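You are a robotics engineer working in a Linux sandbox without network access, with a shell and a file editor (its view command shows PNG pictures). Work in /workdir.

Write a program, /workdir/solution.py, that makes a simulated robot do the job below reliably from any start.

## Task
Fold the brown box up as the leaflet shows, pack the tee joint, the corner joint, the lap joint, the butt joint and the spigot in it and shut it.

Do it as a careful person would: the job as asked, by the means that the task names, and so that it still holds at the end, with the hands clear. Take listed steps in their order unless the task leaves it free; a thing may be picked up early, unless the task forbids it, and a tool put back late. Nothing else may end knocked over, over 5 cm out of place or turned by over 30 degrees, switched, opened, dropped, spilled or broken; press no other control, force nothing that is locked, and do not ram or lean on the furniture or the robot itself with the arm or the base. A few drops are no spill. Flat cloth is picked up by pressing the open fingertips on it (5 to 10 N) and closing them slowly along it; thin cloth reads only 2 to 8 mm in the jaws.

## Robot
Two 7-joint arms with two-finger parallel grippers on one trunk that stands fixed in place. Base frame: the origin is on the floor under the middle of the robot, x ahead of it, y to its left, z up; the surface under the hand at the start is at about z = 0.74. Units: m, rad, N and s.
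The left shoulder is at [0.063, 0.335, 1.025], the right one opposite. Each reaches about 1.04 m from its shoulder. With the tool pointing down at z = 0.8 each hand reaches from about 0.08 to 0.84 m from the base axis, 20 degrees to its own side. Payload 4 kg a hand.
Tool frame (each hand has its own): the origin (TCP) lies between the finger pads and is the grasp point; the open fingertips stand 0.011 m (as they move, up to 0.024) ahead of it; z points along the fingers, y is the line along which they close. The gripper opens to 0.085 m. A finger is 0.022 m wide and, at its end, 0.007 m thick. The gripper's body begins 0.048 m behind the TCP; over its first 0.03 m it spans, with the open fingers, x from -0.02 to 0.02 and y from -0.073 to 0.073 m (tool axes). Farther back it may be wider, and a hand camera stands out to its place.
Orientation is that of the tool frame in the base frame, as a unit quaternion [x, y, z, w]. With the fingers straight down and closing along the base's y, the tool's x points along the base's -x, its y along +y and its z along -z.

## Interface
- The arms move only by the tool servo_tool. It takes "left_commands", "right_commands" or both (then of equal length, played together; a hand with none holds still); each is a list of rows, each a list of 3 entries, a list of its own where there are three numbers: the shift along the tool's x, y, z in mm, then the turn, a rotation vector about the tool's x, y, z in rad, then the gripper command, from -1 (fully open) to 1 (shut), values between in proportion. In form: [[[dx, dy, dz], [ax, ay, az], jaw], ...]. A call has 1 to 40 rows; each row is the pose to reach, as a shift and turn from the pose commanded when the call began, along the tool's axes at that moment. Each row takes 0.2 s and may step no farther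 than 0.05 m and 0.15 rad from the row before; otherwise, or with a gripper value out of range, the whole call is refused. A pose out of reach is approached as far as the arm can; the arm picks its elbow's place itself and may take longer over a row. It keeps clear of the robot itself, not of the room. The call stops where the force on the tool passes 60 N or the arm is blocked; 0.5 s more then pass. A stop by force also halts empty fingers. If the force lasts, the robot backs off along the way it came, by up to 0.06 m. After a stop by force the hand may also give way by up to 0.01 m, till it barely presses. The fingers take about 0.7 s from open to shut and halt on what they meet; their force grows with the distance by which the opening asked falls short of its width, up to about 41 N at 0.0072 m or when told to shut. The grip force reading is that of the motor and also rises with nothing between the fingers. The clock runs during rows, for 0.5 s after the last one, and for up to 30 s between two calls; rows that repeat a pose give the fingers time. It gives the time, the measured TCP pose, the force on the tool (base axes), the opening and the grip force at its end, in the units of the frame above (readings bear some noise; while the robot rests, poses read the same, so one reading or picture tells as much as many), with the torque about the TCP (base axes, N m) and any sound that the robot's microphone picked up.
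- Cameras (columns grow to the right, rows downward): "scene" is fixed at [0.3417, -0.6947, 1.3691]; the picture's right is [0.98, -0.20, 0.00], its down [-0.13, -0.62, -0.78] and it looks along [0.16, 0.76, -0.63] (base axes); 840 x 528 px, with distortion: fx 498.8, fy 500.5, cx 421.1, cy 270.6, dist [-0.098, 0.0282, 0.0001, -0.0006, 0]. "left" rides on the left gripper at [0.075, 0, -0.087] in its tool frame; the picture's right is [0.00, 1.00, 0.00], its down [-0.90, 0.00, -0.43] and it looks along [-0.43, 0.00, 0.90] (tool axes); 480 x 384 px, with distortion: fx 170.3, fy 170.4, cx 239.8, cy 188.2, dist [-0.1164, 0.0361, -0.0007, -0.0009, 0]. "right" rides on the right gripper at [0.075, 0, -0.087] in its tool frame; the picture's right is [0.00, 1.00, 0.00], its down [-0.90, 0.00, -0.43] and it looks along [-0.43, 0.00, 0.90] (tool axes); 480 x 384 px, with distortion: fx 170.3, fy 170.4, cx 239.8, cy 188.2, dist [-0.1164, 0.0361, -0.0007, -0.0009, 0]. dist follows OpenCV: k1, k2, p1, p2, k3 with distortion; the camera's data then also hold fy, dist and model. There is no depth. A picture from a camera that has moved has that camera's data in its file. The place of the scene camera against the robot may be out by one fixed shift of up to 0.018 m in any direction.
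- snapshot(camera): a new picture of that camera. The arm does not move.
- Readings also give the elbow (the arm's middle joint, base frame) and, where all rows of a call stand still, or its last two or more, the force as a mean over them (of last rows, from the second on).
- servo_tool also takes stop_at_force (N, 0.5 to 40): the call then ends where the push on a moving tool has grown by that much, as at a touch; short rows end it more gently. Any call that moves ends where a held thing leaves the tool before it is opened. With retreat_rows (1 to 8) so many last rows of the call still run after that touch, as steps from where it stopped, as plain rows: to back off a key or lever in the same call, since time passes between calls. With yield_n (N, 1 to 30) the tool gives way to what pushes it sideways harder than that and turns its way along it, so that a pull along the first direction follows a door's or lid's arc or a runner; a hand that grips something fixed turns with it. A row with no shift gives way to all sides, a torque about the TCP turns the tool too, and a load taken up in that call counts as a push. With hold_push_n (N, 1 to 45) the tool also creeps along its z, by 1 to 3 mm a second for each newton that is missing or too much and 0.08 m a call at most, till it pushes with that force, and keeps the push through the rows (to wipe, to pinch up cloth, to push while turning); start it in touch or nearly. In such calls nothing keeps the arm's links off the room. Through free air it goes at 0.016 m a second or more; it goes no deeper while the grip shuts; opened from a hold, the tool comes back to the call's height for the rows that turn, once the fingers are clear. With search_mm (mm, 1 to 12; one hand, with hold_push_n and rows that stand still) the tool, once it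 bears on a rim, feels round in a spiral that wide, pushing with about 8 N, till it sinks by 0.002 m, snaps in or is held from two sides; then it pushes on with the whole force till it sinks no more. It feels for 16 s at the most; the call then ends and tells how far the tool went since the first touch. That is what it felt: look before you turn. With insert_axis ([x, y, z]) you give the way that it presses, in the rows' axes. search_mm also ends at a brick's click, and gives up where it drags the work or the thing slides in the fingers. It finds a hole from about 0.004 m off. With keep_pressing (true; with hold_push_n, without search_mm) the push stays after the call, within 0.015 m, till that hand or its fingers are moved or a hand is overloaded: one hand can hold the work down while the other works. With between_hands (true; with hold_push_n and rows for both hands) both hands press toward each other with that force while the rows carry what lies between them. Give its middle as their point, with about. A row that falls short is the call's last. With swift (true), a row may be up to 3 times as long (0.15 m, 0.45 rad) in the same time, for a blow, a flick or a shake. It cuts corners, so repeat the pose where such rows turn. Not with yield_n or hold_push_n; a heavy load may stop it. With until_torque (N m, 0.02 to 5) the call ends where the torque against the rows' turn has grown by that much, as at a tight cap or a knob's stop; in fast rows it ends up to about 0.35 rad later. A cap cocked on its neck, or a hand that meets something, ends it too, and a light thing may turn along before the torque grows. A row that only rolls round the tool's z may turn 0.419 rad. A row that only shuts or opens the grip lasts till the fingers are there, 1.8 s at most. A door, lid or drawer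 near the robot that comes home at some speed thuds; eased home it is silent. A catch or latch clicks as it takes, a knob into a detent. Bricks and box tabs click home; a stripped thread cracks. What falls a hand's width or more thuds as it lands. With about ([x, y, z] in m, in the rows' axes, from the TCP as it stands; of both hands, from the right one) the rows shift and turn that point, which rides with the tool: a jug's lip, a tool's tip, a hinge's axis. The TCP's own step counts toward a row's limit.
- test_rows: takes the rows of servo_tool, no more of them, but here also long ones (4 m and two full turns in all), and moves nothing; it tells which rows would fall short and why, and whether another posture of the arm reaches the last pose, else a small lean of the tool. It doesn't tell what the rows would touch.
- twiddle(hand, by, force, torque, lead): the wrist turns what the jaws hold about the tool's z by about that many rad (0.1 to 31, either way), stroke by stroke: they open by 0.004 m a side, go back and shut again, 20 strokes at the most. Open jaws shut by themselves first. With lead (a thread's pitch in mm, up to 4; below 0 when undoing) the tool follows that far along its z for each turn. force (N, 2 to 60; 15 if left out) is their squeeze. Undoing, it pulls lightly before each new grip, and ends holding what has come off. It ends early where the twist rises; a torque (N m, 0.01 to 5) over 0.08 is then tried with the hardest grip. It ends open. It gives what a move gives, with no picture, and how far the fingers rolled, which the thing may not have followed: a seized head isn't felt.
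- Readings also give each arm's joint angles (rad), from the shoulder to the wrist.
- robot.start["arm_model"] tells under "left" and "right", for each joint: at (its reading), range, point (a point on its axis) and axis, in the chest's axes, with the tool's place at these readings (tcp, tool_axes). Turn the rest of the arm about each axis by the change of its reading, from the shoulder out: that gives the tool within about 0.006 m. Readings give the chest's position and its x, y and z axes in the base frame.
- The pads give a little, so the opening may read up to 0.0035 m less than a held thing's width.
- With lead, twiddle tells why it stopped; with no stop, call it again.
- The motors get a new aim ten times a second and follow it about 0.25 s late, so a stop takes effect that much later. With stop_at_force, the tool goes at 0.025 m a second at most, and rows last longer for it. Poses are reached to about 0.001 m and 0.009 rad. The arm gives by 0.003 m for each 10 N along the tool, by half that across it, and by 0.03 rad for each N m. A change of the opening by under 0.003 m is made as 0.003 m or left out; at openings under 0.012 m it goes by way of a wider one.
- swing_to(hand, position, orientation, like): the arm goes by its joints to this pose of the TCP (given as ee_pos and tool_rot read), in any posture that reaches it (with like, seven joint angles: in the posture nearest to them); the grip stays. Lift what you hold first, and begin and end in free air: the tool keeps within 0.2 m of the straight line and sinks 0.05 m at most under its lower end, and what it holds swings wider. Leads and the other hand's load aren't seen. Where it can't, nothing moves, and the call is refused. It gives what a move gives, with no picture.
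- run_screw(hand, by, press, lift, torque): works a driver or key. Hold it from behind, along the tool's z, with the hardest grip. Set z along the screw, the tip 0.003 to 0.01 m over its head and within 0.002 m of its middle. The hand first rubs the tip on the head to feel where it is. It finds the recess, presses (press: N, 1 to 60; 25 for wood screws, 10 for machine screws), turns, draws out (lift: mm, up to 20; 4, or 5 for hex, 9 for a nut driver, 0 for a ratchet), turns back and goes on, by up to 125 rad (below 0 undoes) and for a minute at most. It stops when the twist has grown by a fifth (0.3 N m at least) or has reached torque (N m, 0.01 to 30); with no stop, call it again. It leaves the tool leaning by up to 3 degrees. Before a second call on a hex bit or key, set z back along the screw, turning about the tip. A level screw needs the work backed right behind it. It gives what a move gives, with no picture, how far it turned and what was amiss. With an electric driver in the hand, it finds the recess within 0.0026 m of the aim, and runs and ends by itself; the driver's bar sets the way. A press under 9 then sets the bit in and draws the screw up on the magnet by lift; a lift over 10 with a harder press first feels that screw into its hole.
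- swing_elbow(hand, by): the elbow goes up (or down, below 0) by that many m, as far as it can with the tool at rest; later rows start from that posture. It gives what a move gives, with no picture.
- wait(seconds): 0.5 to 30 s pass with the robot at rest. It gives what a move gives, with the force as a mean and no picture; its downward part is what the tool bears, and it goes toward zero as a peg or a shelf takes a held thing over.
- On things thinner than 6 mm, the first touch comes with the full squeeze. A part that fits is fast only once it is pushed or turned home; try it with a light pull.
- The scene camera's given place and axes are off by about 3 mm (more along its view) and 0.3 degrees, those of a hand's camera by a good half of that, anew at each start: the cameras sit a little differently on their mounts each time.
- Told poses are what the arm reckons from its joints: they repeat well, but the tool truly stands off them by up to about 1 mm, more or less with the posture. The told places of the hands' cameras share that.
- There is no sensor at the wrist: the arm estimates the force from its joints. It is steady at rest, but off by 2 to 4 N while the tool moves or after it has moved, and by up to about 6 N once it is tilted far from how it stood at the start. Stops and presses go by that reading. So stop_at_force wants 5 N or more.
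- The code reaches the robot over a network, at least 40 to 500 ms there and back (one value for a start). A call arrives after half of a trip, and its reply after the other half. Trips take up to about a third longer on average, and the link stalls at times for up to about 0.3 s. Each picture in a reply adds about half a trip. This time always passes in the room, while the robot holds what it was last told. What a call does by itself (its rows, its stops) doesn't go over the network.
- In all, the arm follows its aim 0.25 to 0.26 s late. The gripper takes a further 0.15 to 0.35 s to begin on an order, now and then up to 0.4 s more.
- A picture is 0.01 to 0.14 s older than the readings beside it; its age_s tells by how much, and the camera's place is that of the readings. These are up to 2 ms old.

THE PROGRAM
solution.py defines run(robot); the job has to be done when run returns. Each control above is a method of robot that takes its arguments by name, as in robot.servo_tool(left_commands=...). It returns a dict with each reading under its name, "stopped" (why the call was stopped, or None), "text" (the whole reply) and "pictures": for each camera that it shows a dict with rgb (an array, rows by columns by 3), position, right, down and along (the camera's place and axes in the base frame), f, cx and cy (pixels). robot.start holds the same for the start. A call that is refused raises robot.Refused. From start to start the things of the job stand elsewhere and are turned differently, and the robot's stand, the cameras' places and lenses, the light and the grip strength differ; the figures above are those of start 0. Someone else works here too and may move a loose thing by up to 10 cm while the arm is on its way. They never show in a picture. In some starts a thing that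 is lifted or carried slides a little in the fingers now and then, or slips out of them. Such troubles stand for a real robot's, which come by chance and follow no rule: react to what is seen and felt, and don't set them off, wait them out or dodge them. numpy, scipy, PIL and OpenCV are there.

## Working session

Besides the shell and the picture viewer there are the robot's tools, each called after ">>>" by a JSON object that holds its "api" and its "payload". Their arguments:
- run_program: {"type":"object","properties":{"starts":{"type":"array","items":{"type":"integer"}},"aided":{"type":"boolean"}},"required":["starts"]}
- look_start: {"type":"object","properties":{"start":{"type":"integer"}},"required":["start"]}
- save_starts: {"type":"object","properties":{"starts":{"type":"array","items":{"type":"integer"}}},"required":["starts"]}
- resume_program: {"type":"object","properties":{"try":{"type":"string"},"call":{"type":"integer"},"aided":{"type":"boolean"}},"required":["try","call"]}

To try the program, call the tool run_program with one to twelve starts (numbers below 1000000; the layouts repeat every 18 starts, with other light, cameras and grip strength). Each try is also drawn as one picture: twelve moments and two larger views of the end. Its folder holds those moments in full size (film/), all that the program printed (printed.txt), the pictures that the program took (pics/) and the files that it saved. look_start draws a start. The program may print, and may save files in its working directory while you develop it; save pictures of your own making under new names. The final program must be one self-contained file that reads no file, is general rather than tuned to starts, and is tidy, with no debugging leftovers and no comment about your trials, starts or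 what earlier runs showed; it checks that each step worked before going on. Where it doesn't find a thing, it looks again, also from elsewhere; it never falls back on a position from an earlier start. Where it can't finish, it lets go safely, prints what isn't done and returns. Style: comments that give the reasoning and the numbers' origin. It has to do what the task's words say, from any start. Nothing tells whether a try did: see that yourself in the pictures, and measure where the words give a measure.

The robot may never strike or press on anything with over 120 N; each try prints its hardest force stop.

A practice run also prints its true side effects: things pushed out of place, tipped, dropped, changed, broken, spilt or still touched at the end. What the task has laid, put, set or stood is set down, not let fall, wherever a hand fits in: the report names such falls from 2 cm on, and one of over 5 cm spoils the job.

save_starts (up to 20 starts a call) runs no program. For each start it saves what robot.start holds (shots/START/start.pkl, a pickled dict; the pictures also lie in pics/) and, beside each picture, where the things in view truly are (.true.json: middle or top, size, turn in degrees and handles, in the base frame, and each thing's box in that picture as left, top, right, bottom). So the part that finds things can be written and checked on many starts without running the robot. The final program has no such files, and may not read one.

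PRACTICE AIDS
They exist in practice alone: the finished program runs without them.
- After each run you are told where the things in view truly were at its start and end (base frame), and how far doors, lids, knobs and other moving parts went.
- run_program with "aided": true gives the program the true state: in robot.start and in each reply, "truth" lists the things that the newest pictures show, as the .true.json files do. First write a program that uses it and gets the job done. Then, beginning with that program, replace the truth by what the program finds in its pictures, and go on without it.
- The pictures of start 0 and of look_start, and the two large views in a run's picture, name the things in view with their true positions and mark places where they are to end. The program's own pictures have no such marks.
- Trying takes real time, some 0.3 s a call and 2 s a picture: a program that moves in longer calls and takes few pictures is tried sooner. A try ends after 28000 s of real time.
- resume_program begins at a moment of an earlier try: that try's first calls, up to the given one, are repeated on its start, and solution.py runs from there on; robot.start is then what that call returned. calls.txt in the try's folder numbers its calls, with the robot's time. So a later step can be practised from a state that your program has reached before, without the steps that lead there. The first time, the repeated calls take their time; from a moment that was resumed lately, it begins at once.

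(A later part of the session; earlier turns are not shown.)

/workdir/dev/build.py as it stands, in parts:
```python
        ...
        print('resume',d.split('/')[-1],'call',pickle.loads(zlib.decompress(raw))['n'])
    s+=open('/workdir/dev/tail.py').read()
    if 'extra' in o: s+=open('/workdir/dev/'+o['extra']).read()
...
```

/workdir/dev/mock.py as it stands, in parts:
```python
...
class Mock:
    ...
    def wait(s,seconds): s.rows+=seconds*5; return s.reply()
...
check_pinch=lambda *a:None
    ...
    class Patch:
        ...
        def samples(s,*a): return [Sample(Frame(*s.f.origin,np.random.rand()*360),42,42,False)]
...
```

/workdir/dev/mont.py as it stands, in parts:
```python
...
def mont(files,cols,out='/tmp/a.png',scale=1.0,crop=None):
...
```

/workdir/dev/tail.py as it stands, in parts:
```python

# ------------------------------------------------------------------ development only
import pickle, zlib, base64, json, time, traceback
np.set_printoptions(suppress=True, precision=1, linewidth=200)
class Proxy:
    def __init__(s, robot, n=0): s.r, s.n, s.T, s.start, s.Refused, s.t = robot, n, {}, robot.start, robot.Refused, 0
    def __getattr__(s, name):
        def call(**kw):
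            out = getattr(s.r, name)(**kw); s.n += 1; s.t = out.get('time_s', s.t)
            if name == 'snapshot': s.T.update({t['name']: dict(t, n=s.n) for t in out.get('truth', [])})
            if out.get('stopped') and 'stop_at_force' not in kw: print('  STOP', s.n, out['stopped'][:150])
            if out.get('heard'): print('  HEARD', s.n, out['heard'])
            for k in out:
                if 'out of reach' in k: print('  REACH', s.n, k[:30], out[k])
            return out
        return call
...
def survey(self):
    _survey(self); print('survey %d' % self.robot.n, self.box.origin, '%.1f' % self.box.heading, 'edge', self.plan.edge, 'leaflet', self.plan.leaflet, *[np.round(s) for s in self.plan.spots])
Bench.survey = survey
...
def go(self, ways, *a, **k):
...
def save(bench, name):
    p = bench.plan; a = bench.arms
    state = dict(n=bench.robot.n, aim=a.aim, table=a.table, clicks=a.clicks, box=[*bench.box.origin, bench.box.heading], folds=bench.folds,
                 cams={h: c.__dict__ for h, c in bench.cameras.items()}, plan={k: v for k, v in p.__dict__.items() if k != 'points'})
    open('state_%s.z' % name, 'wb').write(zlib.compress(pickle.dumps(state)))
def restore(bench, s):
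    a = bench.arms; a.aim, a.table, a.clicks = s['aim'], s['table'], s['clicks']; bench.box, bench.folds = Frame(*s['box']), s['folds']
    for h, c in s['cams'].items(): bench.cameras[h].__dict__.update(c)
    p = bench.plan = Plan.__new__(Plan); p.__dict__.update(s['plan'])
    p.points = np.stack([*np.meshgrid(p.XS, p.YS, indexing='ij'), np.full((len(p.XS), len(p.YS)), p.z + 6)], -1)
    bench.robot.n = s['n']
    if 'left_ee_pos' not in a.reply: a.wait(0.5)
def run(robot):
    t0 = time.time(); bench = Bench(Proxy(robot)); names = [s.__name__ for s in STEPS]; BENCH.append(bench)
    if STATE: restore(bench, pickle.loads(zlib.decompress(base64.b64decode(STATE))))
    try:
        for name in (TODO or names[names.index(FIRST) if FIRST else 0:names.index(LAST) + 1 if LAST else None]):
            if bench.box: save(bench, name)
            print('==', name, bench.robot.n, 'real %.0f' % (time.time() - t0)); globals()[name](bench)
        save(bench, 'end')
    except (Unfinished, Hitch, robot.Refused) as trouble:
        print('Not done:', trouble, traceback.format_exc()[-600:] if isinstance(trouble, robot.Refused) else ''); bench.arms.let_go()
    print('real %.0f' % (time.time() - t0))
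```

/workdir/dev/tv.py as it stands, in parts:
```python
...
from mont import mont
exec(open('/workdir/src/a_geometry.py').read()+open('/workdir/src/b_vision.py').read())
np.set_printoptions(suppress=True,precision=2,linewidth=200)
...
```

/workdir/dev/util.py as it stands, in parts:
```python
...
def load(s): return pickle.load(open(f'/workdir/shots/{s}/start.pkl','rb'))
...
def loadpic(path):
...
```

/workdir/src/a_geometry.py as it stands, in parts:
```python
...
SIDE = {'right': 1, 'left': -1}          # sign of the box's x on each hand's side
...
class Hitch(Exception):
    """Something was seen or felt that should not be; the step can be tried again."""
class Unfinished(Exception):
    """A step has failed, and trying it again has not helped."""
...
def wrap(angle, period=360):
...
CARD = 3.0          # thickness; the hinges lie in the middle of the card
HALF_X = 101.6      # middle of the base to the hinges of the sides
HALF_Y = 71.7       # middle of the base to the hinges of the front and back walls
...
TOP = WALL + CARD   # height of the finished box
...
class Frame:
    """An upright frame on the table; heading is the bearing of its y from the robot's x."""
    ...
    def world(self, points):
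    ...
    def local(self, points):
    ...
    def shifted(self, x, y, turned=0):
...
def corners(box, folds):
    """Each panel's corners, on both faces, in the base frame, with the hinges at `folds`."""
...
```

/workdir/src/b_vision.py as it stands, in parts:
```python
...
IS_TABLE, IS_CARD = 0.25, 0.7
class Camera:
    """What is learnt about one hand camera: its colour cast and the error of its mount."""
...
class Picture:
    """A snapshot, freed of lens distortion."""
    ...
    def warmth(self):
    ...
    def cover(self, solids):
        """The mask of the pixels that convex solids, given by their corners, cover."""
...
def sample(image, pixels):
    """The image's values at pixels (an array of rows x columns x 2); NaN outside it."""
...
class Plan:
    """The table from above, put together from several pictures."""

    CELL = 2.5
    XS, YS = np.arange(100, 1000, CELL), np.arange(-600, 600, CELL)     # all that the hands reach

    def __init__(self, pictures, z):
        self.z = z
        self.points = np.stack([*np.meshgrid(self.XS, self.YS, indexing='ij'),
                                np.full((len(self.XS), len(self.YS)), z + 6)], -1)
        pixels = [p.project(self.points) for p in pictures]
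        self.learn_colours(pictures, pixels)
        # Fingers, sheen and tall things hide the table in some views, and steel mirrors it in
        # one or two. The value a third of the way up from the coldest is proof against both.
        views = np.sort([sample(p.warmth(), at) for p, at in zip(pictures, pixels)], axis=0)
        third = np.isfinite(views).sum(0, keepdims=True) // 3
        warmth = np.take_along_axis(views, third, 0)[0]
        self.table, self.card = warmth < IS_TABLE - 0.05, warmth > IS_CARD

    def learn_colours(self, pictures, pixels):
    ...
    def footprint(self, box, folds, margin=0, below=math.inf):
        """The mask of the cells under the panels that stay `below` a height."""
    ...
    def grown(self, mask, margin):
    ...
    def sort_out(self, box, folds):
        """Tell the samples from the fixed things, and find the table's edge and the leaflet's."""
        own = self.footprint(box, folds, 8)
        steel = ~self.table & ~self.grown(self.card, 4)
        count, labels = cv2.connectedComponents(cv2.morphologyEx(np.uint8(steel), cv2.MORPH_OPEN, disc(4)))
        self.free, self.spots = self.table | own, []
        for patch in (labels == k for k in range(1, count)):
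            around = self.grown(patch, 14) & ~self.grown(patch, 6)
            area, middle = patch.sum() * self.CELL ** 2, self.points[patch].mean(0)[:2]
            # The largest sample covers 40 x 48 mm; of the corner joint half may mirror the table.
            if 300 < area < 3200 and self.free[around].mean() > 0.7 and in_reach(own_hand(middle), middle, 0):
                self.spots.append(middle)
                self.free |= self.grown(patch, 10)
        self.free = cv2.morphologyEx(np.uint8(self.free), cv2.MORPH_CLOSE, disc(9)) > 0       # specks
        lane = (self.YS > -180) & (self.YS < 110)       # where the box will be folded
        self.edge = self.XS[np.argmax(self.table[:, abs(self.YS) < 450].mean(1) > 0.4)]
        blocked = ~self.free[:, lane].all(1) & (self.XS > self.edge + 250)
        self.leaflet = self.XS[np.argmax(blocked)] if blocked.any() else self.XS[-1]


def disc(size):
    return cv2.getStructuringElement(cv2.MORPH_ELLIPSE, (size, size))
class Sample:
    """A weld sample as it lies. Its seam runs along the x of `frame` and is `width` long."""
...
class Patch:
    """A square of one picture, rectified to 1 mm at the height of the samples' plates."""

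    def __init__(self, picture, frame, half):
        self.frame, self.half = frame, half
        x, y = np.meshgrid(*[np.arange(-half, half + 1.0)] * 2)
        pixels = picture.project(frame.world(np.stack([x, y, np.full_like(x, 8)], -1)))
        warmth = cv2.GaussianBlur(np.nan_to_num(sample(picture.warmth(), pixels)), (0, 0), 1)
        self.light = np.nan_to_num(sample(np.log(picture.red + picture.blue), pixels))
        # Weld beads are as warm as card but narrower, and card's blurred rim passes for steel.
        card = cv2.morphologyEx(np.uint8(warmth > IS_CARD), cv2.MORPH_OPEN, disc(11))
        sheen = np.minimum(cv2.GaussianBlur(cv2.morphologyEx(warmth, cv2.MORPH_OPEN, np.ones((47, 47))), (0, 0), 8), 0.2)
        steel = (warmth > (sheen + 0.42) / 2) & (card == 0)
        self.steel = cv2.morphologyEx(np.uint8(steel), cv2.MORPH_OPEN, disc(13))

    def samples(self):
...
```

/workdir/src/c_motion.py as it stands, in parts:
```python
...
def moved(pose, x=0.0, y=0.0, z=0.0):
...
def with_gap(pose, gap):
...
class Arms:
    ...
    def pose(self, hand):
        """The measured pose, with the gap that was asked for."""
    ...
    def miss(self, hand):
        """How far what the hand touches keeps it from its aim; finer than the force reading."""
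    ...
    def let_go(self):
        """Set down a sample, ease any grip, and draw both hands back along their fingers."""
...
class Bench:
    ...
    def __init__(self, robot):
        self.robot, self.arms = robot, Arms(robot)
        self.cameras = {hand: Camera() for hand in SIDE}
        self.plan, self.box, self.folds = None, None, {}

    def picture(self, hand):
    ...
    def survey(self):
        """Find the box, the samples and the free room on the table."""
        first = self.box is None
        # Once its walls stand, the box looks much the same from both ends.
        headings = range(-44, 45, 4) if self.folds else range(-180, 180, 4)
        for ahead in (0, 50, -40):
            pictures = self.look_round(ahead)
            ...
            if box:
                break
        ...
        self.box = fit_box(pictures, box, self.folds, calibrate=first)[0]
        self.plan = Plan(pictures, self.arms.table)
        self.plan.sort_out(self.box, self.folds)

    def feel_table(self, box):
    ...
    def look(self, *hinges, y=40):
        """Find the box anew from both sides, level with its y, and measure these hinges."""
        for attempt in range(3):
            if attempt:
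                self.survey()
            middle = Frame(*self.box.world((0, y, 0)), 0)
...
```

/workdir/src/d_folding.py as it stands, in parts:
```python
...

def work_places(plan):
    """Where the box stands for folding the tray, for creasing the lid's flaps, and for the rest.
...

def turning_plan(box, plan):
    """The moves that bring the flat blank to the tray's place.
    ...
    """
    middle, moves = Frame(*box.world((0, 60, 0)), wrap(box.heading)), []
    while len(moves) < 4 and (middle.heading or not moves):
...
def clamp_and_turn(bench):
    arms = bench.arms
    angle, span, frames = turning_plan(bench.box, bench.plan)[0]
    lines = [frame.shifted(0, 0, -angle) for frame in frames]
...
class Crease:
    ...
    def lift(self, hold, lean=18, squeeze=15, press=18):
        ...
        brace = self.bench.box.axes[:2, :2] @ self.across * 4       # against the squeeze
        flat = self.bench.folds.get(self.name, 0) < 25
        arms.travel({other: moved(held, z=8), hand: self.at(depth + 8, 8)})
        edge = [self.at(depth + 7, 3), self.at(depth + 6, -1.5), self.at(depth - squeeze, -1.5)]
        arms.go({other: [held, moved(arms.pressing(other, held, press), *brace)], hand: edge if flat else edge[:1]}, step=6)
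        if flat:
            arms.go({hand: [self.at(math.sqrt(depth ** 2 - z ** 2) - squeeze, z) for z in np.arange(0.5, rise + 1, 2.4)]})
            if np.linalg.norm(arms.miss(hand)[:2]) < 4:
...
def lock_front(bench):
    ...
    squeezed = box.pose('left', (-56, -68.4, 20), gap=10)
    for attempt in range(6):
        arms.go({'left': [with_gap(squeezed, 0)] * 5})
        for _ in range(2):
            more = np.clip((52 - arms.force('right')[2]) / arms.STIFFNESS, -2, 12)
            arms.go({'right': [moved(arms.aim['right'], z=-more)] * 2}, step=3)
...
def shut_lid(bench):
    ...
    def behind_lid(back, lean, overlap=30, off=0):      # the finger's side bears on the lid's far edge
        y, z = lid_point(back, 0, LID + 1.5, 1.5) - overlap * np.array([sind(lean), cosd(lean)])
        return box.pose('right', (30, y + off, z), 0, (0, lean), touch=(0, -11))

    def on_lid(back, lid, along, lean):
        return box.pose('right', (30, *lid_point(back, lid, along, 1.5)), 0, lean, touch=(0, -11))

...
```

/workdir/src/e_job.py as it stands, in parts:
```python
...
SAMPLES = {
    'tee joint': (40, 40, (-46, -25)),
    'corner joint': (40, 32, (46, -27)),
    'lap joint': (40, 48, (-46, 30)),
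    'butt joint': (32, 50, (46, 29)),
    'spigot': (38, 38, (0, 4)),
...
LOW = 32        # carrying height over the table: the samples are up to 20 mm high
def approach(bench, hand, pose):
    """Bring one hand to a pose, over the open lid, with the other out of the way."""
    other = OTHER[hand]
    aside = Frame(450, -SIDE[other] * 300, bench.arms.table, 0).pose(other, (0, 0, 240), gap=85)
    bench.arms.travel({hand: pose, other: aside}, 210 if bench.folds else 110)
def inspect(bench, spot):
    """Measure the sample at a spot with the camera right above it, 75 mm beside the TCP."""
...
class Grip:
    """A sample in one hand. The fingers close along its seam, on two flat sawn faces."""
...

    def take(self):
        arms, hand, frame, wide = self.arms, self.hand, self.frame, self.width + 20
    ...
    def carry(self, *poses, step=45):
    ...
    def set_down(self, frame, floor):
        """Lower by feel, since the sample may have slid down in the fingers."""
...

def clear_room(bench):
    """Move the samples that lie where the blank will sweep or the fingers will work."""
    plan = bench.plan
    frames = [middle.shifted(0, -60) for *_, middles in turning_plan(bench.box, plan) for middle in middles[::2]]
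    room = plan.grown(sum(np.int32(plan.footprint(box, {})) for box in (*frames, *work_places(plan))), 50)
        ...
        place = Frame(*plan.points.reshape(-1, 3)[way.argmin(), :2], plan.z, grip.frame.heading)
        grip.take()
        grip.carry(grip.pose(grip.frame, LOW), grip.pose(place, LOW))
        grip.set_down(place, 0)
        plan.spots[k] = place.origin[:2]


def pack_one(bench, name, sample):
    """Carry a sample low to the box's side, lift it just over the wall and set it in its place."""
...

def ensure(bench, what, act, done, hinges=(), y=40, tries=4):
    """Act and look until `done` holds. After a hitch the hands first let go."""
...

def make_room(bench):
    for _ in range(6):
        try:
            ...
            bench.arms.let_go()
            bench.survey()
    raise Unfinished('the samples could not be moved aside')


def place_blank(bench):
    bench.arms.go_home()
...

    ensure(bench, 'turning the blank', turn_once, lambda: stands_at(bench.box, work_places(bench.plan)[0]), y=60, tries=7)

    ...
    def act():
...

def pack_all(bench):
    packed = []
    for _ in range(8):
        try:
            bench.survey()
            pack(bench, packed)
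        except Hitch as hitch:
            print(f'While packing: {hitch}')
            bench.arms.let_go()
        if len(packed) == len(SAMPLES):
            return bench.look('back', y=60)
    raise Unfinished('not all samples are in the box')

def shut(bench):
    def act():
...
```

View /tmp/a.png

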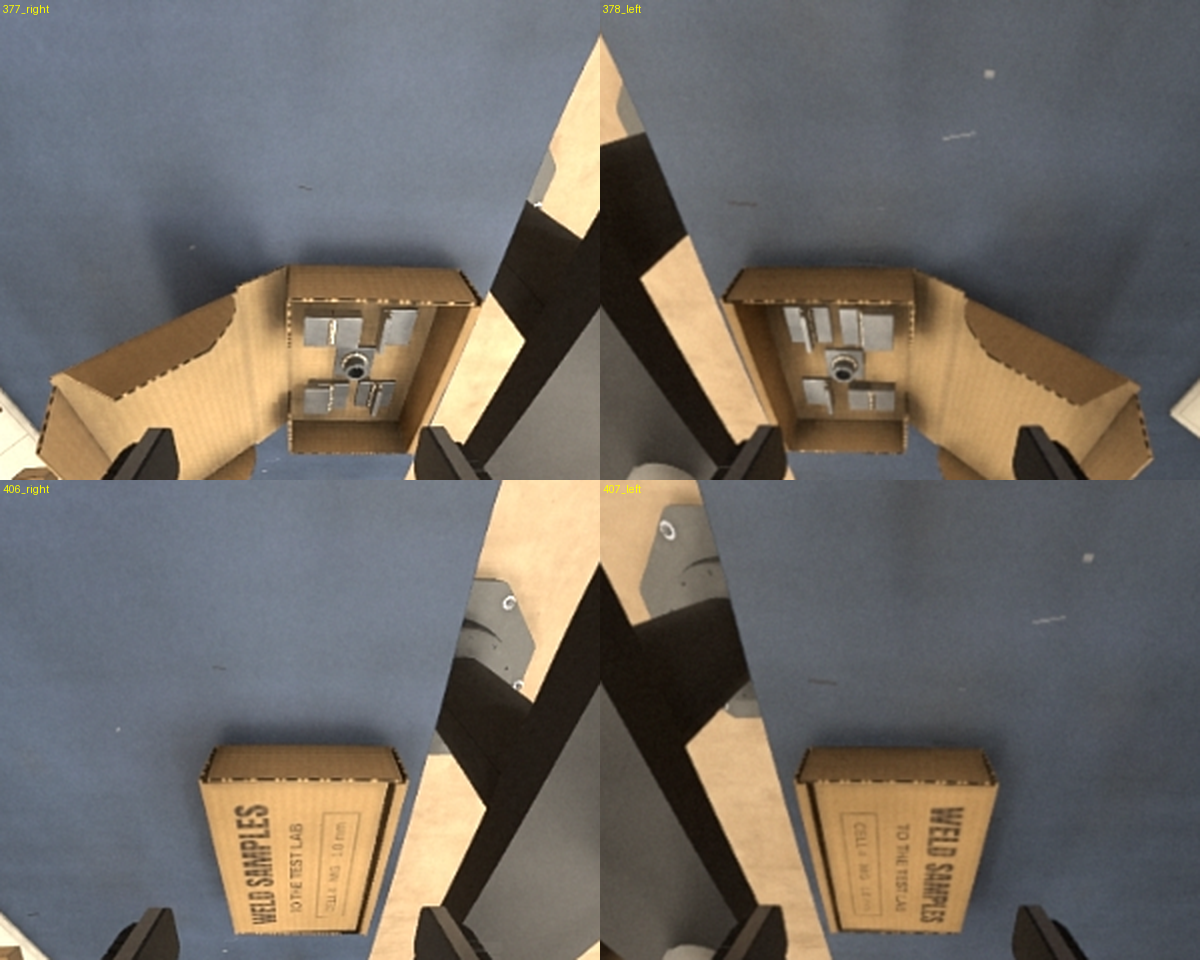

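```bash
cd /workdir; cp -r src /tmp/src_055; python3 - <<'E'
import re
def sub(f, a, b, n=1):
    s=open(f).read(); assert s.count(a)>=1, (f,a); assert n==0 or s.count(a)==n,(f,a,s.count(a)); open(f,'w').write(s.replace(a,b))
V,M,F,J=['src/'+x+'.py' for x in ('b_vision','c_motion','d_folding','e_job')]
sub(V,'''    """The table from above, put together from several pictures."""''','''    """The table from above, put together from what `solids` do not hide in several pictures."""''')
sub(V,'def __init__(self, pictures, z):','def __init__(self, pictures, z, solids=()):')
sub(V,'''        views = np.sort([sample(p.warmth(), at) for p, at in zip(pictures, pixels)], axis=0)
''','''        views = np.sort([sample(np.where(p.cover(solids), math.nan, p.warmth()), at)
                         for p, at in zip(pictures, pixels)], axis=0)
''')
sub(V,'''        self.table, self.card = warmth < IS_TABLE - 0.05, warmth > IS_CARD
''','''        self.table, self.card, self.hidden = warmth < IS_TABLE - 0.05, warmth > IS_CARD, np.isnan(warmth)
''')
sub(V,'''        """Tell the samples from the fixed things, and find the table's edge and the leaflet's."""
        own = self.footprint(box, folds, 8)
        steel = ~self.table & ~self.grown(self.card, 4)
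''','''        """Tell the samples from the fixed things; a sample has free table all round it."""
        own = self.footprint(box, folds, 8)
        steel = ~self.table & ~self.grown(self.card | self.hidden, 4)
''')
sub(V,'''> 0       # specks
        lane = (self.YS > -180) & (self.YS < 110)       # where the box will be folded
        self.edge = self.XS[np.argmax(self.table[:, abs(self.YS) < 450].mean(1) > 0.4)]
        blocked = ~self.free[:, lane].all(1) & (self.XS > self.edge + 250)
        self.leaflet = self.XS[np.argmax(blocked)] if blocked.any() else self.XS[-1]
''','''> 0       # specks

    def limits(self):
        """The x of the table's near edge, and of the leaflet where it stands behind the box's places."""
        edge = self.XS[np.argmax(self.table[:, abs(self.YS) < 450].mean(1) > 0.4)]
        blocked = ~self.free[:, (self.YS > -180) & (self.YS < 110)].all(1) & (self.XS > edge + 250)
        return edge, self.XS[np.argmax(blocked)] if blocked.any() else self.XS[-1]
''')
sub(V,'''    """A square of one picture, rectified to 1 mm at the height of the samples' plates."""

    def __init__(self, picture, frame, half):''','''    """A square of one picture, rectified to 1 mm at the height of the samples' plates.

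    For the box's floor, `known` is the mask of the samples that were there before.
    """

    def __init__(self, picture, frame, half, known=None):''')
sub(V,'''        steel = (warmth > (sheen + 0.42) / 2) & (card == 0)
        self.steel = cv2.morphologyEx(np.uint8(steel), cv2.MORPH_OPEN, disc(13))
''','''        if known is None:
            steel = (warmth > (sheen + 0.42) / 2) & (card == 0)
        else:
            steel = (abs(x) < HALF_X - 2) & (abs(y) < HALF_Y - 2) & (card == 0) & (cv2.dilate(known, disc(7)) == 0)
        self.steel = cv2.morphologyEx(np.uint8(steel), cv2.MORPH_OPEN, disc(13))
''')
sub(M,'''        self.plan, self.box, self.folds = None, None, {}
''','''        self.plan, self.edge, self.leaflet = None, None, None
        self.box, self.folds = None, {}
''')
sub(M,'''        self.plan = Plan(pictures, self.arms.table)
        self.plan.sort_out(self.box, self.folds)
''','''        self.plan = Plan(pictures, self.arms.table, corners(self.box, self.folds).values())
        self.plan.sort_out(self.box, self.folds)
        if first:
            self.edge, self.leaflet = self.plan.limits()
''')
s=open(F).read()
s=s.replace('def work_places(plan)','def work_places(bench)').replace('plan.edge','bench.edge').replace('plan.leaflet','bench.leaflet').replace('plan.z','bench.arms.table')
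s=s.replace('def turning_plan(box, plan)','def turning_plan(bench)').replace('work_places(plan)','work_places(bench)').replace('turning_plan(bench.box, bench.plan)','turning_plan(bench)')
s=s.replace("middle, moves = Frame(*box.world((0, 60, 0)), wrap(box.heading)), []","middle, moves = Frame(*bench.box.world((0, 60, 0)), wrap(bench.box.heading)), []")
s=s.replace("return Frame(tray, 0, bench.arms.table, 0), Frame(flaps, -60, bench.arms.table, 0), Frame(rest, -60, bench.arms.table, 0)","return [Frame(x, y, bench.arms.table, 0) for x, y in ((tray, 0), (flaps, -60), (rest, -60))]")
open(F,'w').write(s)
sub(F,'''        flat = self.bench.folds.get(self.name, 0) < 25
''','')
sub(F,'''hand: edge if flat else edge[:1]}, step=6)
        if flat:
''','''hand: edge}, step=6)
        if np.linalg.norm(arms.miss(hand)[:2]) > 4:     # else an earlier try has left the panel raised
''')
sub(F,"box.pose('right', (30, y + off, z)","box.pose('right', (50, y + off, z)")
sub(F,"box.pose('right', (30, *lid_point","box.pose('right', (50, *lid_point")
s=open(J).read()
s=s.replace('turning_plan(bench.box, bench.plan)','turning_plan(bench)').replace('turning_plan(bench.box, plan)','turning_plan(bench)').replace('work_places(bench.plan)','work_places(bench)').replace('work_places(plan)','work_places(bench)')
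a=s.index('    def take(self):'); b=s.index('def clear_room')
s=s[:a]+'''    def come_over(self):
        """Somebody may have moved the sample while the hand was on its way, so look once more."""
        approach(self.bench, self.hand, self.pose(self.frame, 55, 85))
        seen = Patch(self.bench.picture(self.hand), self.frame, 45).samples()
        if not seen or np.linalg.norm(seen[0].frame.origin - self.frame.origin) > 8:
            raise Hitch('the sample is no longer where it was')

    def take(self, play=20):
        arms, hand, frame, wide = self.arms, self.hand, self.frame, self.width + play
        arms.go({hand: [self.pose(frame, 55, wide)] * 2 + [self.pose(frame, 24, wide)]}, step=25)
        if arms.go({hand: [self.pose(frame, 2, wide)]}, touch=12):
            raise Hitch('a finger has come down on something')
        arms.go({hand: [self.pose(frame, 0, wide), self.pose(frame, 0)]})
        check_pinch(arms, hand, round(self.width - 7), round(self.width + 7))

    def put(self, way, place):
        """Carry the sample along a way, and lower it by feel: it may have slid down in the fingers."""
        arms, hand, over = self.arms, self.hand, self.pose(place, 24)
        arms.go({hand: [*way, over]}, carrying=hand)
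        arms.go({hand: [self.pose(place, -1)]}, touch=8, carrying=hand)
        loose = with_gap(arms.aim[hand], arms.width(hand) + 8)
        arms.go({hand: [loose] * 4 + [moved(loose, z=25), moved(loose, z=70)]}, step=25)


'''+s[b:]
s=s.replace('''        grip.take()
        grip.carry(grip.pose(grip.frame, LOW), grip.pose(place, LOW))
        grip.set_down(place, 0)
''','''        grip.come_over()
        grip.take()
        grip.put([grip.pose(grip.frame, LOW), grip.pose(place, LOW)], place)
''')
a=s.index('def pack_one'); b=s.index('# ------',a)
s=s[:a]+'''class Packing:
    """Puts the samples into the open box and keeps track of what is in it."""

    HALF = 105      # of the picture of the box's floor

    def __init__(self, bench):
        self.bench, self.packed = bench, []
        self.contents = np.zeros((2 * self.HALF + 1,) * 2, np.uint8)

    def floor(self):
        return Frame(*self.bench.box.world((0, 0, CARD)), self.bench.box.heading)

    def place(self, name, hand):
        """The camera rides toward the robot, clear of the lid; for the spigot the fingers need the lane in the middle."""
        return self.floor().shifted(*SAMPLES[name][2], SIDE[hand] * (90 if name == 'spigot' else 180))

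    def newcomer(self, hand):
        """The patch of the box's floor that shows what has not been there before."""
        approach(self.bench, hand, self.floor().pose(hand, (0, 70, 90), -180, gap=85))
        self.bench.arms.wait(0.5)
        return Patch(self.bench.picture(hand), self.floor(), self.HALF, self.contents)

    def carry_in(self, name, grip):
        """Carry a sample low to the box's side, lift it just over the wall and set it in its place."""
        box, place = self.bench.box, self.place(name, grip.hand)
        start = box.local(grip.frame.origin)
        beside = math.copysign(165, start[0])
        way = [grip.pose(grip.frame, LOW)]
        if abs(start[0]) < 165:
            way.append(grip.pose(Frame(*box.shifted(beside, start[1]).origin, grip.frame.heading), LOW))
        gate = Frame(*box.shifted(beside, min(SAMPLES[name][2][1], 0)).origin, place.heading)
        grip.put([*way, grip.pose(gate, LOW), grip.pose(gate, TOP + 11), grip.pose(place, TOP + 11 - CARD)], place)

    def set_right(self, name, sample):
        """Take up a sample that has fallen into the box, if the fingers have room, and set it in its place."""
        for turned, width in ((0, sample.width), (90, sample.length)):
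            grip = Grip(self.bench, Sample(sample.frame.shifted(0, 0, turned), width, None, name == 'spigot'))
            # Level with the top of the walls, the knuckles stand 23 mm farther out than the pads.
            knuckles = grip.frame.world([(x * (grip.width / 2 + 29), y * 15, 0) for x in (-1, 1) for y in (-1, 1)])
            if (abs(self.floor().local(knuckles)[:, :2]) < (HALF_X, HALF_Y - 6)).all():
                place = self.place(name, grip.hand)
                approach(self.bench, grip.hand, grip.pose(grip.frame, 55, grip.width + 12))
                grip.take(12)
                return grip.put([grip.pose(grip.frame, 26), grip.pose(Frame(*grip.frame.origin, place.heading), 26)], place)

    def pack_one(self, name, sample):
        grip = Grip(self.bench, sample)
        grip.come_over()
        grip.take()
        went_well = attempt(self.bench, f'packing the {name}', lambda: self.carry_in(name, grip))
        patch = self.newcomer(grip.hand)
        if patch.samples() and not went_well:
            attempt(self.bench, f'setting the {name} right', lambda: self.set_right(name, patch.samples()[0]))
            patch = self.newcomer(grip.hand)
        if not patch.samples():
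            raise Hitch(f'the {name} is not in the box')
        self.contents |= patch.steel
        self.packed.append(name)

    def pack_rest(self):
        """Tell the loose samples apart by their sizes, and pack them in the task's order."""
        names = [name for name in SAMPLES if name not in self.packed]
        loose = [sample for sample in (inspect(self.bench, spot) for spot in self.bench.plan.spots) if sample]
        unlike = [[abs(s.width - 2 - SAMPLES[name][0]) + abs(s.length - 1 - SAMPLES[name][1])
                   + 10 * (s.tube != (name == 'spigot')) for s in loose] for name in names]
        for row, column in zip(*linear_sum_assignment(unlike)):
            self.pack_one(names[row], loose[column])


'''+s[b:]
a=s.index('def ensure'); b=s.index('def place_blank')
s=s[:a]+'''def attempt(bench, what, act):
    """Tell whether `act` has gone without a hitch. After one, the hands let go."""
    try:
        act()
        return True
    except Hitch as hitch:
        print(f'While {what}: {hitch}')
        bench.arms.let_go()
        return False


def make_room(bench):
    for _ in range(6):
        bench.survey()
        if attempt(bench, 'making room', lambda: clear_room(bench)):
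            return
    raise Unfinished('the samples could not be moved aside')


def ensure(bench, what, act, done, hinges=(), y=40, tries=4):
    """Act and look until `done` holds. A hitch may mean that a sample has been put in the way."""
    for _ in range(tries):
        went_well = attempt(bench, what, act)
        bench.look(*hinges, y=y)
        if done():
            return
        if not went_well:
            make_room(bench)
    raise Unfinished(f'{what} has not worked')


'''+s[b:]
s=s.replace('''    bench.survey()
    make_room(bench)
    bench.look(y=60)''','''    make_room(bench)
    bench.look(y=60)''')
a=s.index('def pack_all'); b=s.index('def shut(')
s=s[:a]+'''def pack_all(bench):
    packing = Packing(bench)
    for _ in range(8):
        bench.survey()
        attempt(bench, 'packing', packing.pack_rest)
        if len(packing.packed) == len(SAMPLES):
            return bench.look('back', y=60)
    raise Unfinished('packing the ' + ', the '.join(name for name in SAMPLES if name not in packing.packed))


'''+s[b:]
open(J,'w').write(s)
sub(F,'for attempt in range(6):','for _ in range(6):')
sub(F,'''        for _ in range(2):
            more''','''        for _ in range(2):
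            more''')
T='dev/tail.py'
sub(T,"'edge', self.plan.edge, 'leaflet', self.plan.leaflet,","'edge', self.edge, 'leaflet', self.leaflet,")
sub(T,"clicks=a.clicks, box","clicks=a.clicks, limits=(bench.edge, bench.leaflet), box")
sub(T,"    bench.robot.n = s['n']","    bench.edge, bench.leaflet = s.get('limits') or (p.edge, p.leaflet)\n    bench.robot.n = s['n']")
sub(T,"""            if name == 'snapshot': s.T.update(""","""            for t in out.get('truth', []) if name == 'snapshot' else ():
                o = s.T.get(t['name'])
                if o and not t['name'].startswith('brown') and 'centre' in t and np.linalg.norm(np.subtract(t['centre'], o['centre'])) > 0.004:
                    print('  moved %d-%d' % (o['n'], s.n), t['name'][:6], np.round(np.array(o['centre'][:2]) * 1000), np.round(np.array(t['centre']) * 1000), t.get('tilt') or '')
            if name == 'snapshot': s.T.update(""")
E
cat dev/mock.py; cat runs/055_start18/looks.json | python3 -c "
import json,sys
for l in json.load(sys.stdin): print(l['n'],l['box'],l['hinges'])"; python3 -c "
import json; print([ (t['name'],list(t)) for t in json.load(open('shots/0/pics/000_scene.true.json'))['things']][:8])"
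```

```text
"""dry run: kinematic mock of the robot, checks row limits and reach for the 18 layouts"""
import sys,glob,io,contextlib
sys.path.insert(0,'/workdir/dev')
from util import truth
exec(''.join(open(f).read() for f in sorted(glob.glob('/workdir/src/*.py'))))
import traceback
class Mock:
    class Refused(Exception): pass
    def __init__(s):
        s.P={h:(np.array([500.,-k*200,1000]),np.eye(3)) for h,k in SIDE.items()}; s.w={h:85. for h in SIDE}; s.bad={}; s.rows=0; s.calls=0; s.start=s.reply(); s.yaw={}
    def reply(s,**k):
        r={'stopped':None,**k}
        for h,(p,R) in s.P.items(): r.update({h+'_ee_pos':p/1000,h+'_tool_rot':Rotation.from_matrix(R).as_quat(),h+'_gripper_width':s.w[h]/1000,h+'_contact_force':[0,0,50]})
        return r
    def swing_to(s,hand,position,orientation,like): s.P[hand]=np.array(position)*1000,Rotation.from_quat(orientation).as_matrix(); return s.reply()
    def wait(s,seconds): s.rows+=seconds*5; return s.reply()
    def servo_tool(s,stop_at_force=None,**k):
        s.calls+=1; assert len({len(v) for v in k.values()})==1; s.rows+=len(list(k.values())[0])+2.5
        where=[f.name for f in traceback.extract_stack() if f.name not in('go','travel','servo_tool','<lambda>','<module>','ensure','act')][-1]
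        tr={}
        for key,rows in k.items():
            h=key.split('_')[0]; p0,R0=s.P[h]; assert 0<len(rows)<=40; tr[h]=[]
            for d,r,j in rows:
                p,R=p0+R0@d,R0@Rotation.from_rotvec(r).as_matrix()
                assert np.linalg.norm(p-s.P[h][0])<=50 and Rotation.from_matrix(s.P[h][1].T@R).magnitude()<=0.15,where
                s.P[h]=p,R; s.w[h]=(1-j)*42.5; tr[h].append((p,R))
                dist=np.linalg.norm(p-310*R[:,2]-[63,-SIDE[h]*335,1025])
                if not 250<dist<725: s.bad[where,h,'reach']=max(s.bad.get((where,h,'reach'),487),round(dist),key=lambda v:abs(v-487))
        for i in range(len(rows)):
            L=[(tr[h][i] if h in tr else s.P[h]) for h in SIDE]
            A,B=[p-np.linspace(60,310,8)[:,None]*R[:,2] for p,R in L]
            d=np.linalg.norm(A[:,None]-B,axis=-1).min()
            if d<82: s.bad[where,'close']=min(s.bad.get((where,'close'),999),round(d))
        return s.reply(heard='click, click')
check_pinch=lambda *a:None
Arms.miss=lambda s,h:np.array([9.,0,0])
_w=Arms.width; Arms.width=lambda s,h:max(_w(s,h),11)
EDGE={}
for n in range(18):
    T={}
    for c in ('scene','left','right'):
        for t in truth(n,c): T[t['name']]=t
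    b=T['brown box']; box=Frame(b['centre'][0]*1000,b['centre'][1]*1000,740,wrap(b['yaw']+90))
    edge=min(p[:,0].min() for p in corners(box,{}).values())+5; far=max(p[:,0].max() for p in corners(box,{}).values())+35
    edge={3:385,14:332,16:335}.get(n,edge)
    if 'leaflet' in T: far=max(far,T['leaflet']['centre'][0]*1000-110)
    M=Mock(); bench=Bench(M); cur={k:np.array(T[k]['centre'][:2])*1000 for k in SAMPLES}
    def survey(self):
        if self.box is None:
            self.box=box; p=self.plan=Plan.__new__(Plan); p.z=740; p.points=np.stack([*np.meshgrid(p.XS,p.YS,indexing='ij'),np.full((len(p.XS),len(p.YS)),746)],-1)
            x,y=p.points[...,0],p.points[...,1]; p.table=p.free=(x>edge)&(abs(y)<550)&((x<far)|(abs(y)>260)); p.edge,p.leaflet=edge,far; p.spots=list(cur.values())
        self.look_round(0)
    Bench.survey=survey; Bench.picture=lambda s,h:None
    Bench.measure=lambda s,p,h:(s.box,{**s.folds,**{k:{'back':44,'flap':53,'front':37}.get(k,92) for k in h}},999,0)
    class Patch:
        def __init__(s,p,frame,half): s.f=frame
        def samples(s,*a): return [Sample(Frame(*s.f.origin,np.random.rand()*360),42,42,False)]
    try:
        for step in STEPS: step(bench)
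    except Exception as e: traceback.print_exc(limit=-2)
    print(n,'edge %.0f far %.0f'%(edge,far),'moves',len(turning_plan(box,bench.plan)),'parked',sum(any(a!=b) for a,b in zip(cur.values(),bench.plan.spots)),'t %.0f'%(M.rows/5),M.calls,M.bad)
108 [450.15605744001203, -1.5159489864072393, 739.8832192447006, 0.1418439892431507] ['front', 'inner']
147 [447.77505591096315, -0.26541057273525537, 739.8832192447006, 0.01398244053398804] []
156 [390.0, -60.0, 739.8832192447006, 0] []
166 [389.8003339599204, -60.69313696361845, 739.8832192447006, 0.01160214477030562] ['flap']
178 [390.0086397199897, -59.580516119228456, 739.8832192447006, -0.356491161803739] ['right wing']
190 [389.1670892478681, -59.78258408867651, 739.8832192447006, -0.4217039038939123] ['left wing']
207 [388.82572434113183, -59.602918019343214, 739.8832192447006, -0.3690883236963354] ['back']
330 [387.3800897504954, -60.22688653889806, 739.8832192447006, -0.9504846197277305] ['back']
357 [387.00830125968344, -60.59320021891369, 739.8832192447006, -1.0182357046448605] ['lid']
[('brown box', ['name', 'centre', 'size', 'yaw', 'tilt', 'foot_top_z', 'box']), ('tee joint', ['name', 'centre', 'size', 'yaw', 'tilt', 'foot_top_z', 'box']), ('brown box inside', ['name', 'top', 'size', 'yaw']), ('corner joint', ['name', 'centre', 'size', 'yaw', 'tilt', 'foot_top_z', 'box']), ('lap joint', ['name', 'centre', 'size', 'yaw', 'tilt', 'foot_top_z', 'box']), ('butt joint', ['name', 'centre', 'size', 'yaw', 'tilt', 'foot_top_z', 'box']), ('spigot', ['name', 'centre', 'size', 'yaw', 'tilt', 'foot_top_z', 'box']), ('brown box right side', ['name', 'centre', 'moves', 'axis', 'pivot', 'now', 'shut_open', 'box'])]
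```

```bash
cd /workdir; sed -i 's/for attempt in range(3):\n            if attempt:/X/' src/c_motion.py; python3 - <<'E'
s=open('src/c_motion.py').read()
s=s.replace('''        for attempt in range(3):
            if attempt:
''','''        for again in (False, True, True):
            if again:
''')
open('src/c_motion.py','w').write(s)
s=open('dev/mock.py').read()
s=s.replace('p.edge,p.leaflet=edge,far;','self.edge,self.leaflet=edge,far;').replace('turning_plan(box,bench.plan)','[]').replace("def __init__(s,p,frame,half): s.f=frame","def __init__(s,p,frame,half,known=None): s.f=frame; s.steel=0").replace("'ensure','act')","'ensure','act','attempt','approach')")
open('dev/mock.py','w').write(s)
E
cat > dev/t8.py <<'E'
exec(open('/workdir/dev/tv.py').read())
d='runs/055_start18/'; L=json.load(open(d+'looks.json'))[7]
cams={h:Camera() for h in SIDE}
for h,(t,c,m) in L['cams'].items(): cams[h].table,cams[h].card,cams[h].mount=t,c,np.array(m)
P=lambda n:Picture(loadpic(d+'pics/'+n+'.png'),cams[n.split('_')[1]])
box=Frame(*L['box']); folds=L['folds']
out=[]
for names in ('249_right 250_left 252_right 253_left 255_right 256_left 258_right 259_left','293_right 294_left 296_right 297_left 299_right 300_left 302_right 303_left'):
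    t=time.time(); pl=Plan([P(n) for n in names.split()],box.origin[2],corners(box,folds).values()); pl.sort_out(box,folds); print(np.round(pl.spots).tolist(),time.time()-t)
    out.append(np.uint8(np.dstack([pl.card*255+pl.hidden*90,pl.free*120+pl.hidden*90,pl.table*255]).clip(0,255))[::-1,::-1].copy())
for n in ('377_right','378_left'):
    pa=Patch(P(n),Frame(*box.world((0,0,3)),box.heading),105,np.zeros((211,211),np.uint8))
    l=(pa.light-4)*120
    out.append(cv2.resize(np.uint8(np.dstack([l,l,pa.steel*255]).clip(0,255)),None,fx=1.7,fy=1.7))
mont(out,2)
E
python3 dev/t8.py; python3 dev/mock.py | cut -c1-200 | head -8
```

```text
[[447.0, -354.0], [468.0, 426.0], [475.0, 329.0], [505.0, -272.0], [559.0, 218.0]] 0.8882803916931152
[[393.0, 194.0], [446.0, -354.0], [474.0, 329.0], [505.0, -273.0], [559.0, 218.0]] 0.4989340305328369
0 edge 281 far 804 moves 0 parked 2 t 550 191 {('lift', 'close'): 77, ('hold_down', 'close'): 82, ('look', 'right', 'reach'): 732}
1 edge 331 far 841 moves 0 parked 4 t 633 217 {('lift', 'close'): 77, ('hold_down', 'close'): 82, ('look', 'right', 'reach'): 732}
2 edge 211 far 718 moves 0 parked 2 t 554 191 {('lift', 'close'): 78}
3 edge 385 far 840 moves 0 parked 2 t 583 202 {('lift', 'close'): 77, ('hold_down', 'close'): 81, ('lift', 'right', 'reach'): 730, ('look', 'right', 'reach'): 749, ('raise_back', 'right', 'reach'): 72
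4 edge 291 far 766 moves 0 parked 1 t 545 183 {('lift', 'close'): 77, ('hold_down', 'close'): 82, ('look', 'right', 'reach'): 732}
5 edge 318 far 827 moves 0 parked 2 t 541 191 {('lift', 'close'): 77, ('hold_down', 'close'): 82, ('look', 'right', 'reach'): 732}
6 edge 216 far 739 moves 0 parked 2 t 562 191 {('lift', 'close'): 77, ('look', 'right', 'reach'): 732}
7 edge 264 far 787 moves 0 parked 2 t 592 201 {('lift', 'close'): 77, ('hold_down', 'close'): 82, ('look', 'right', 'reach'): 732}
```

View /tmp/a.png

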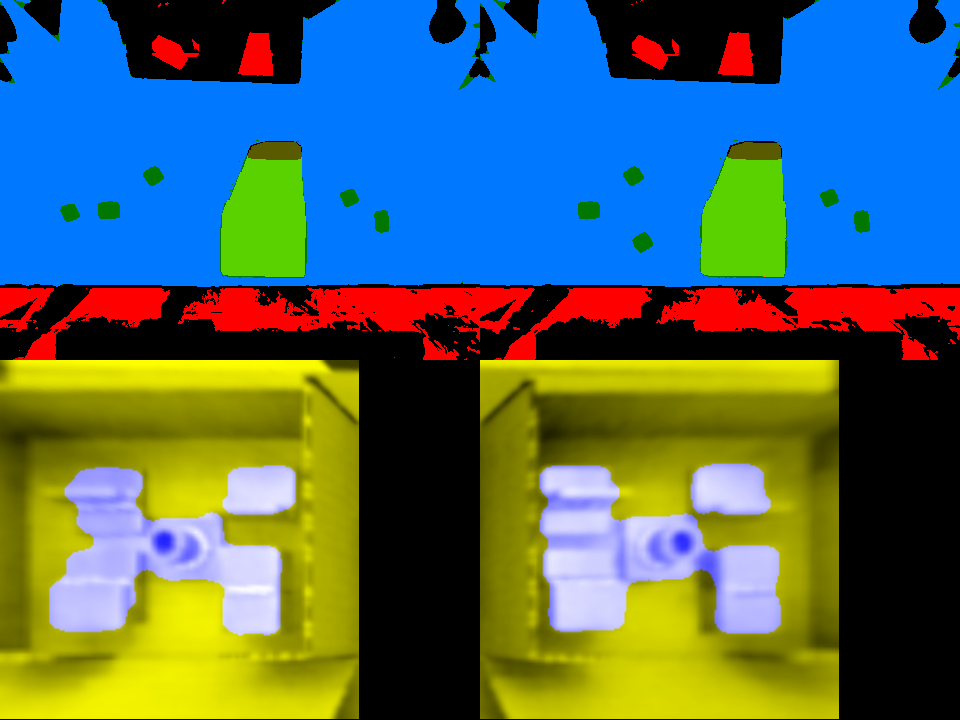

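```bash
cd /workdir; python3 - <<'E'
T='dev/tail.py'
s=open(T).read()
s=s.replace("class Proxy:","""_print = print
def print(*a, **k):
    with open('log.txt', 'a') as f: _print(*a, file=f)
    if str(a[0]).startswith(('While', 'Not done', 'The ', '  STOP', '  REACH')): _print(*a)
class Proxy:""",1)
s=s.replace("    print('real %.0f' % (time.time() - t0))","    except Exception: print('Not done: BUG', traceback.format_exc()[-900:])\n    print('real %.0f' % (time.time() - t0))")
open(T,'w').write(s)
E
python3 dev/build.py
```

```text
(no output)
```

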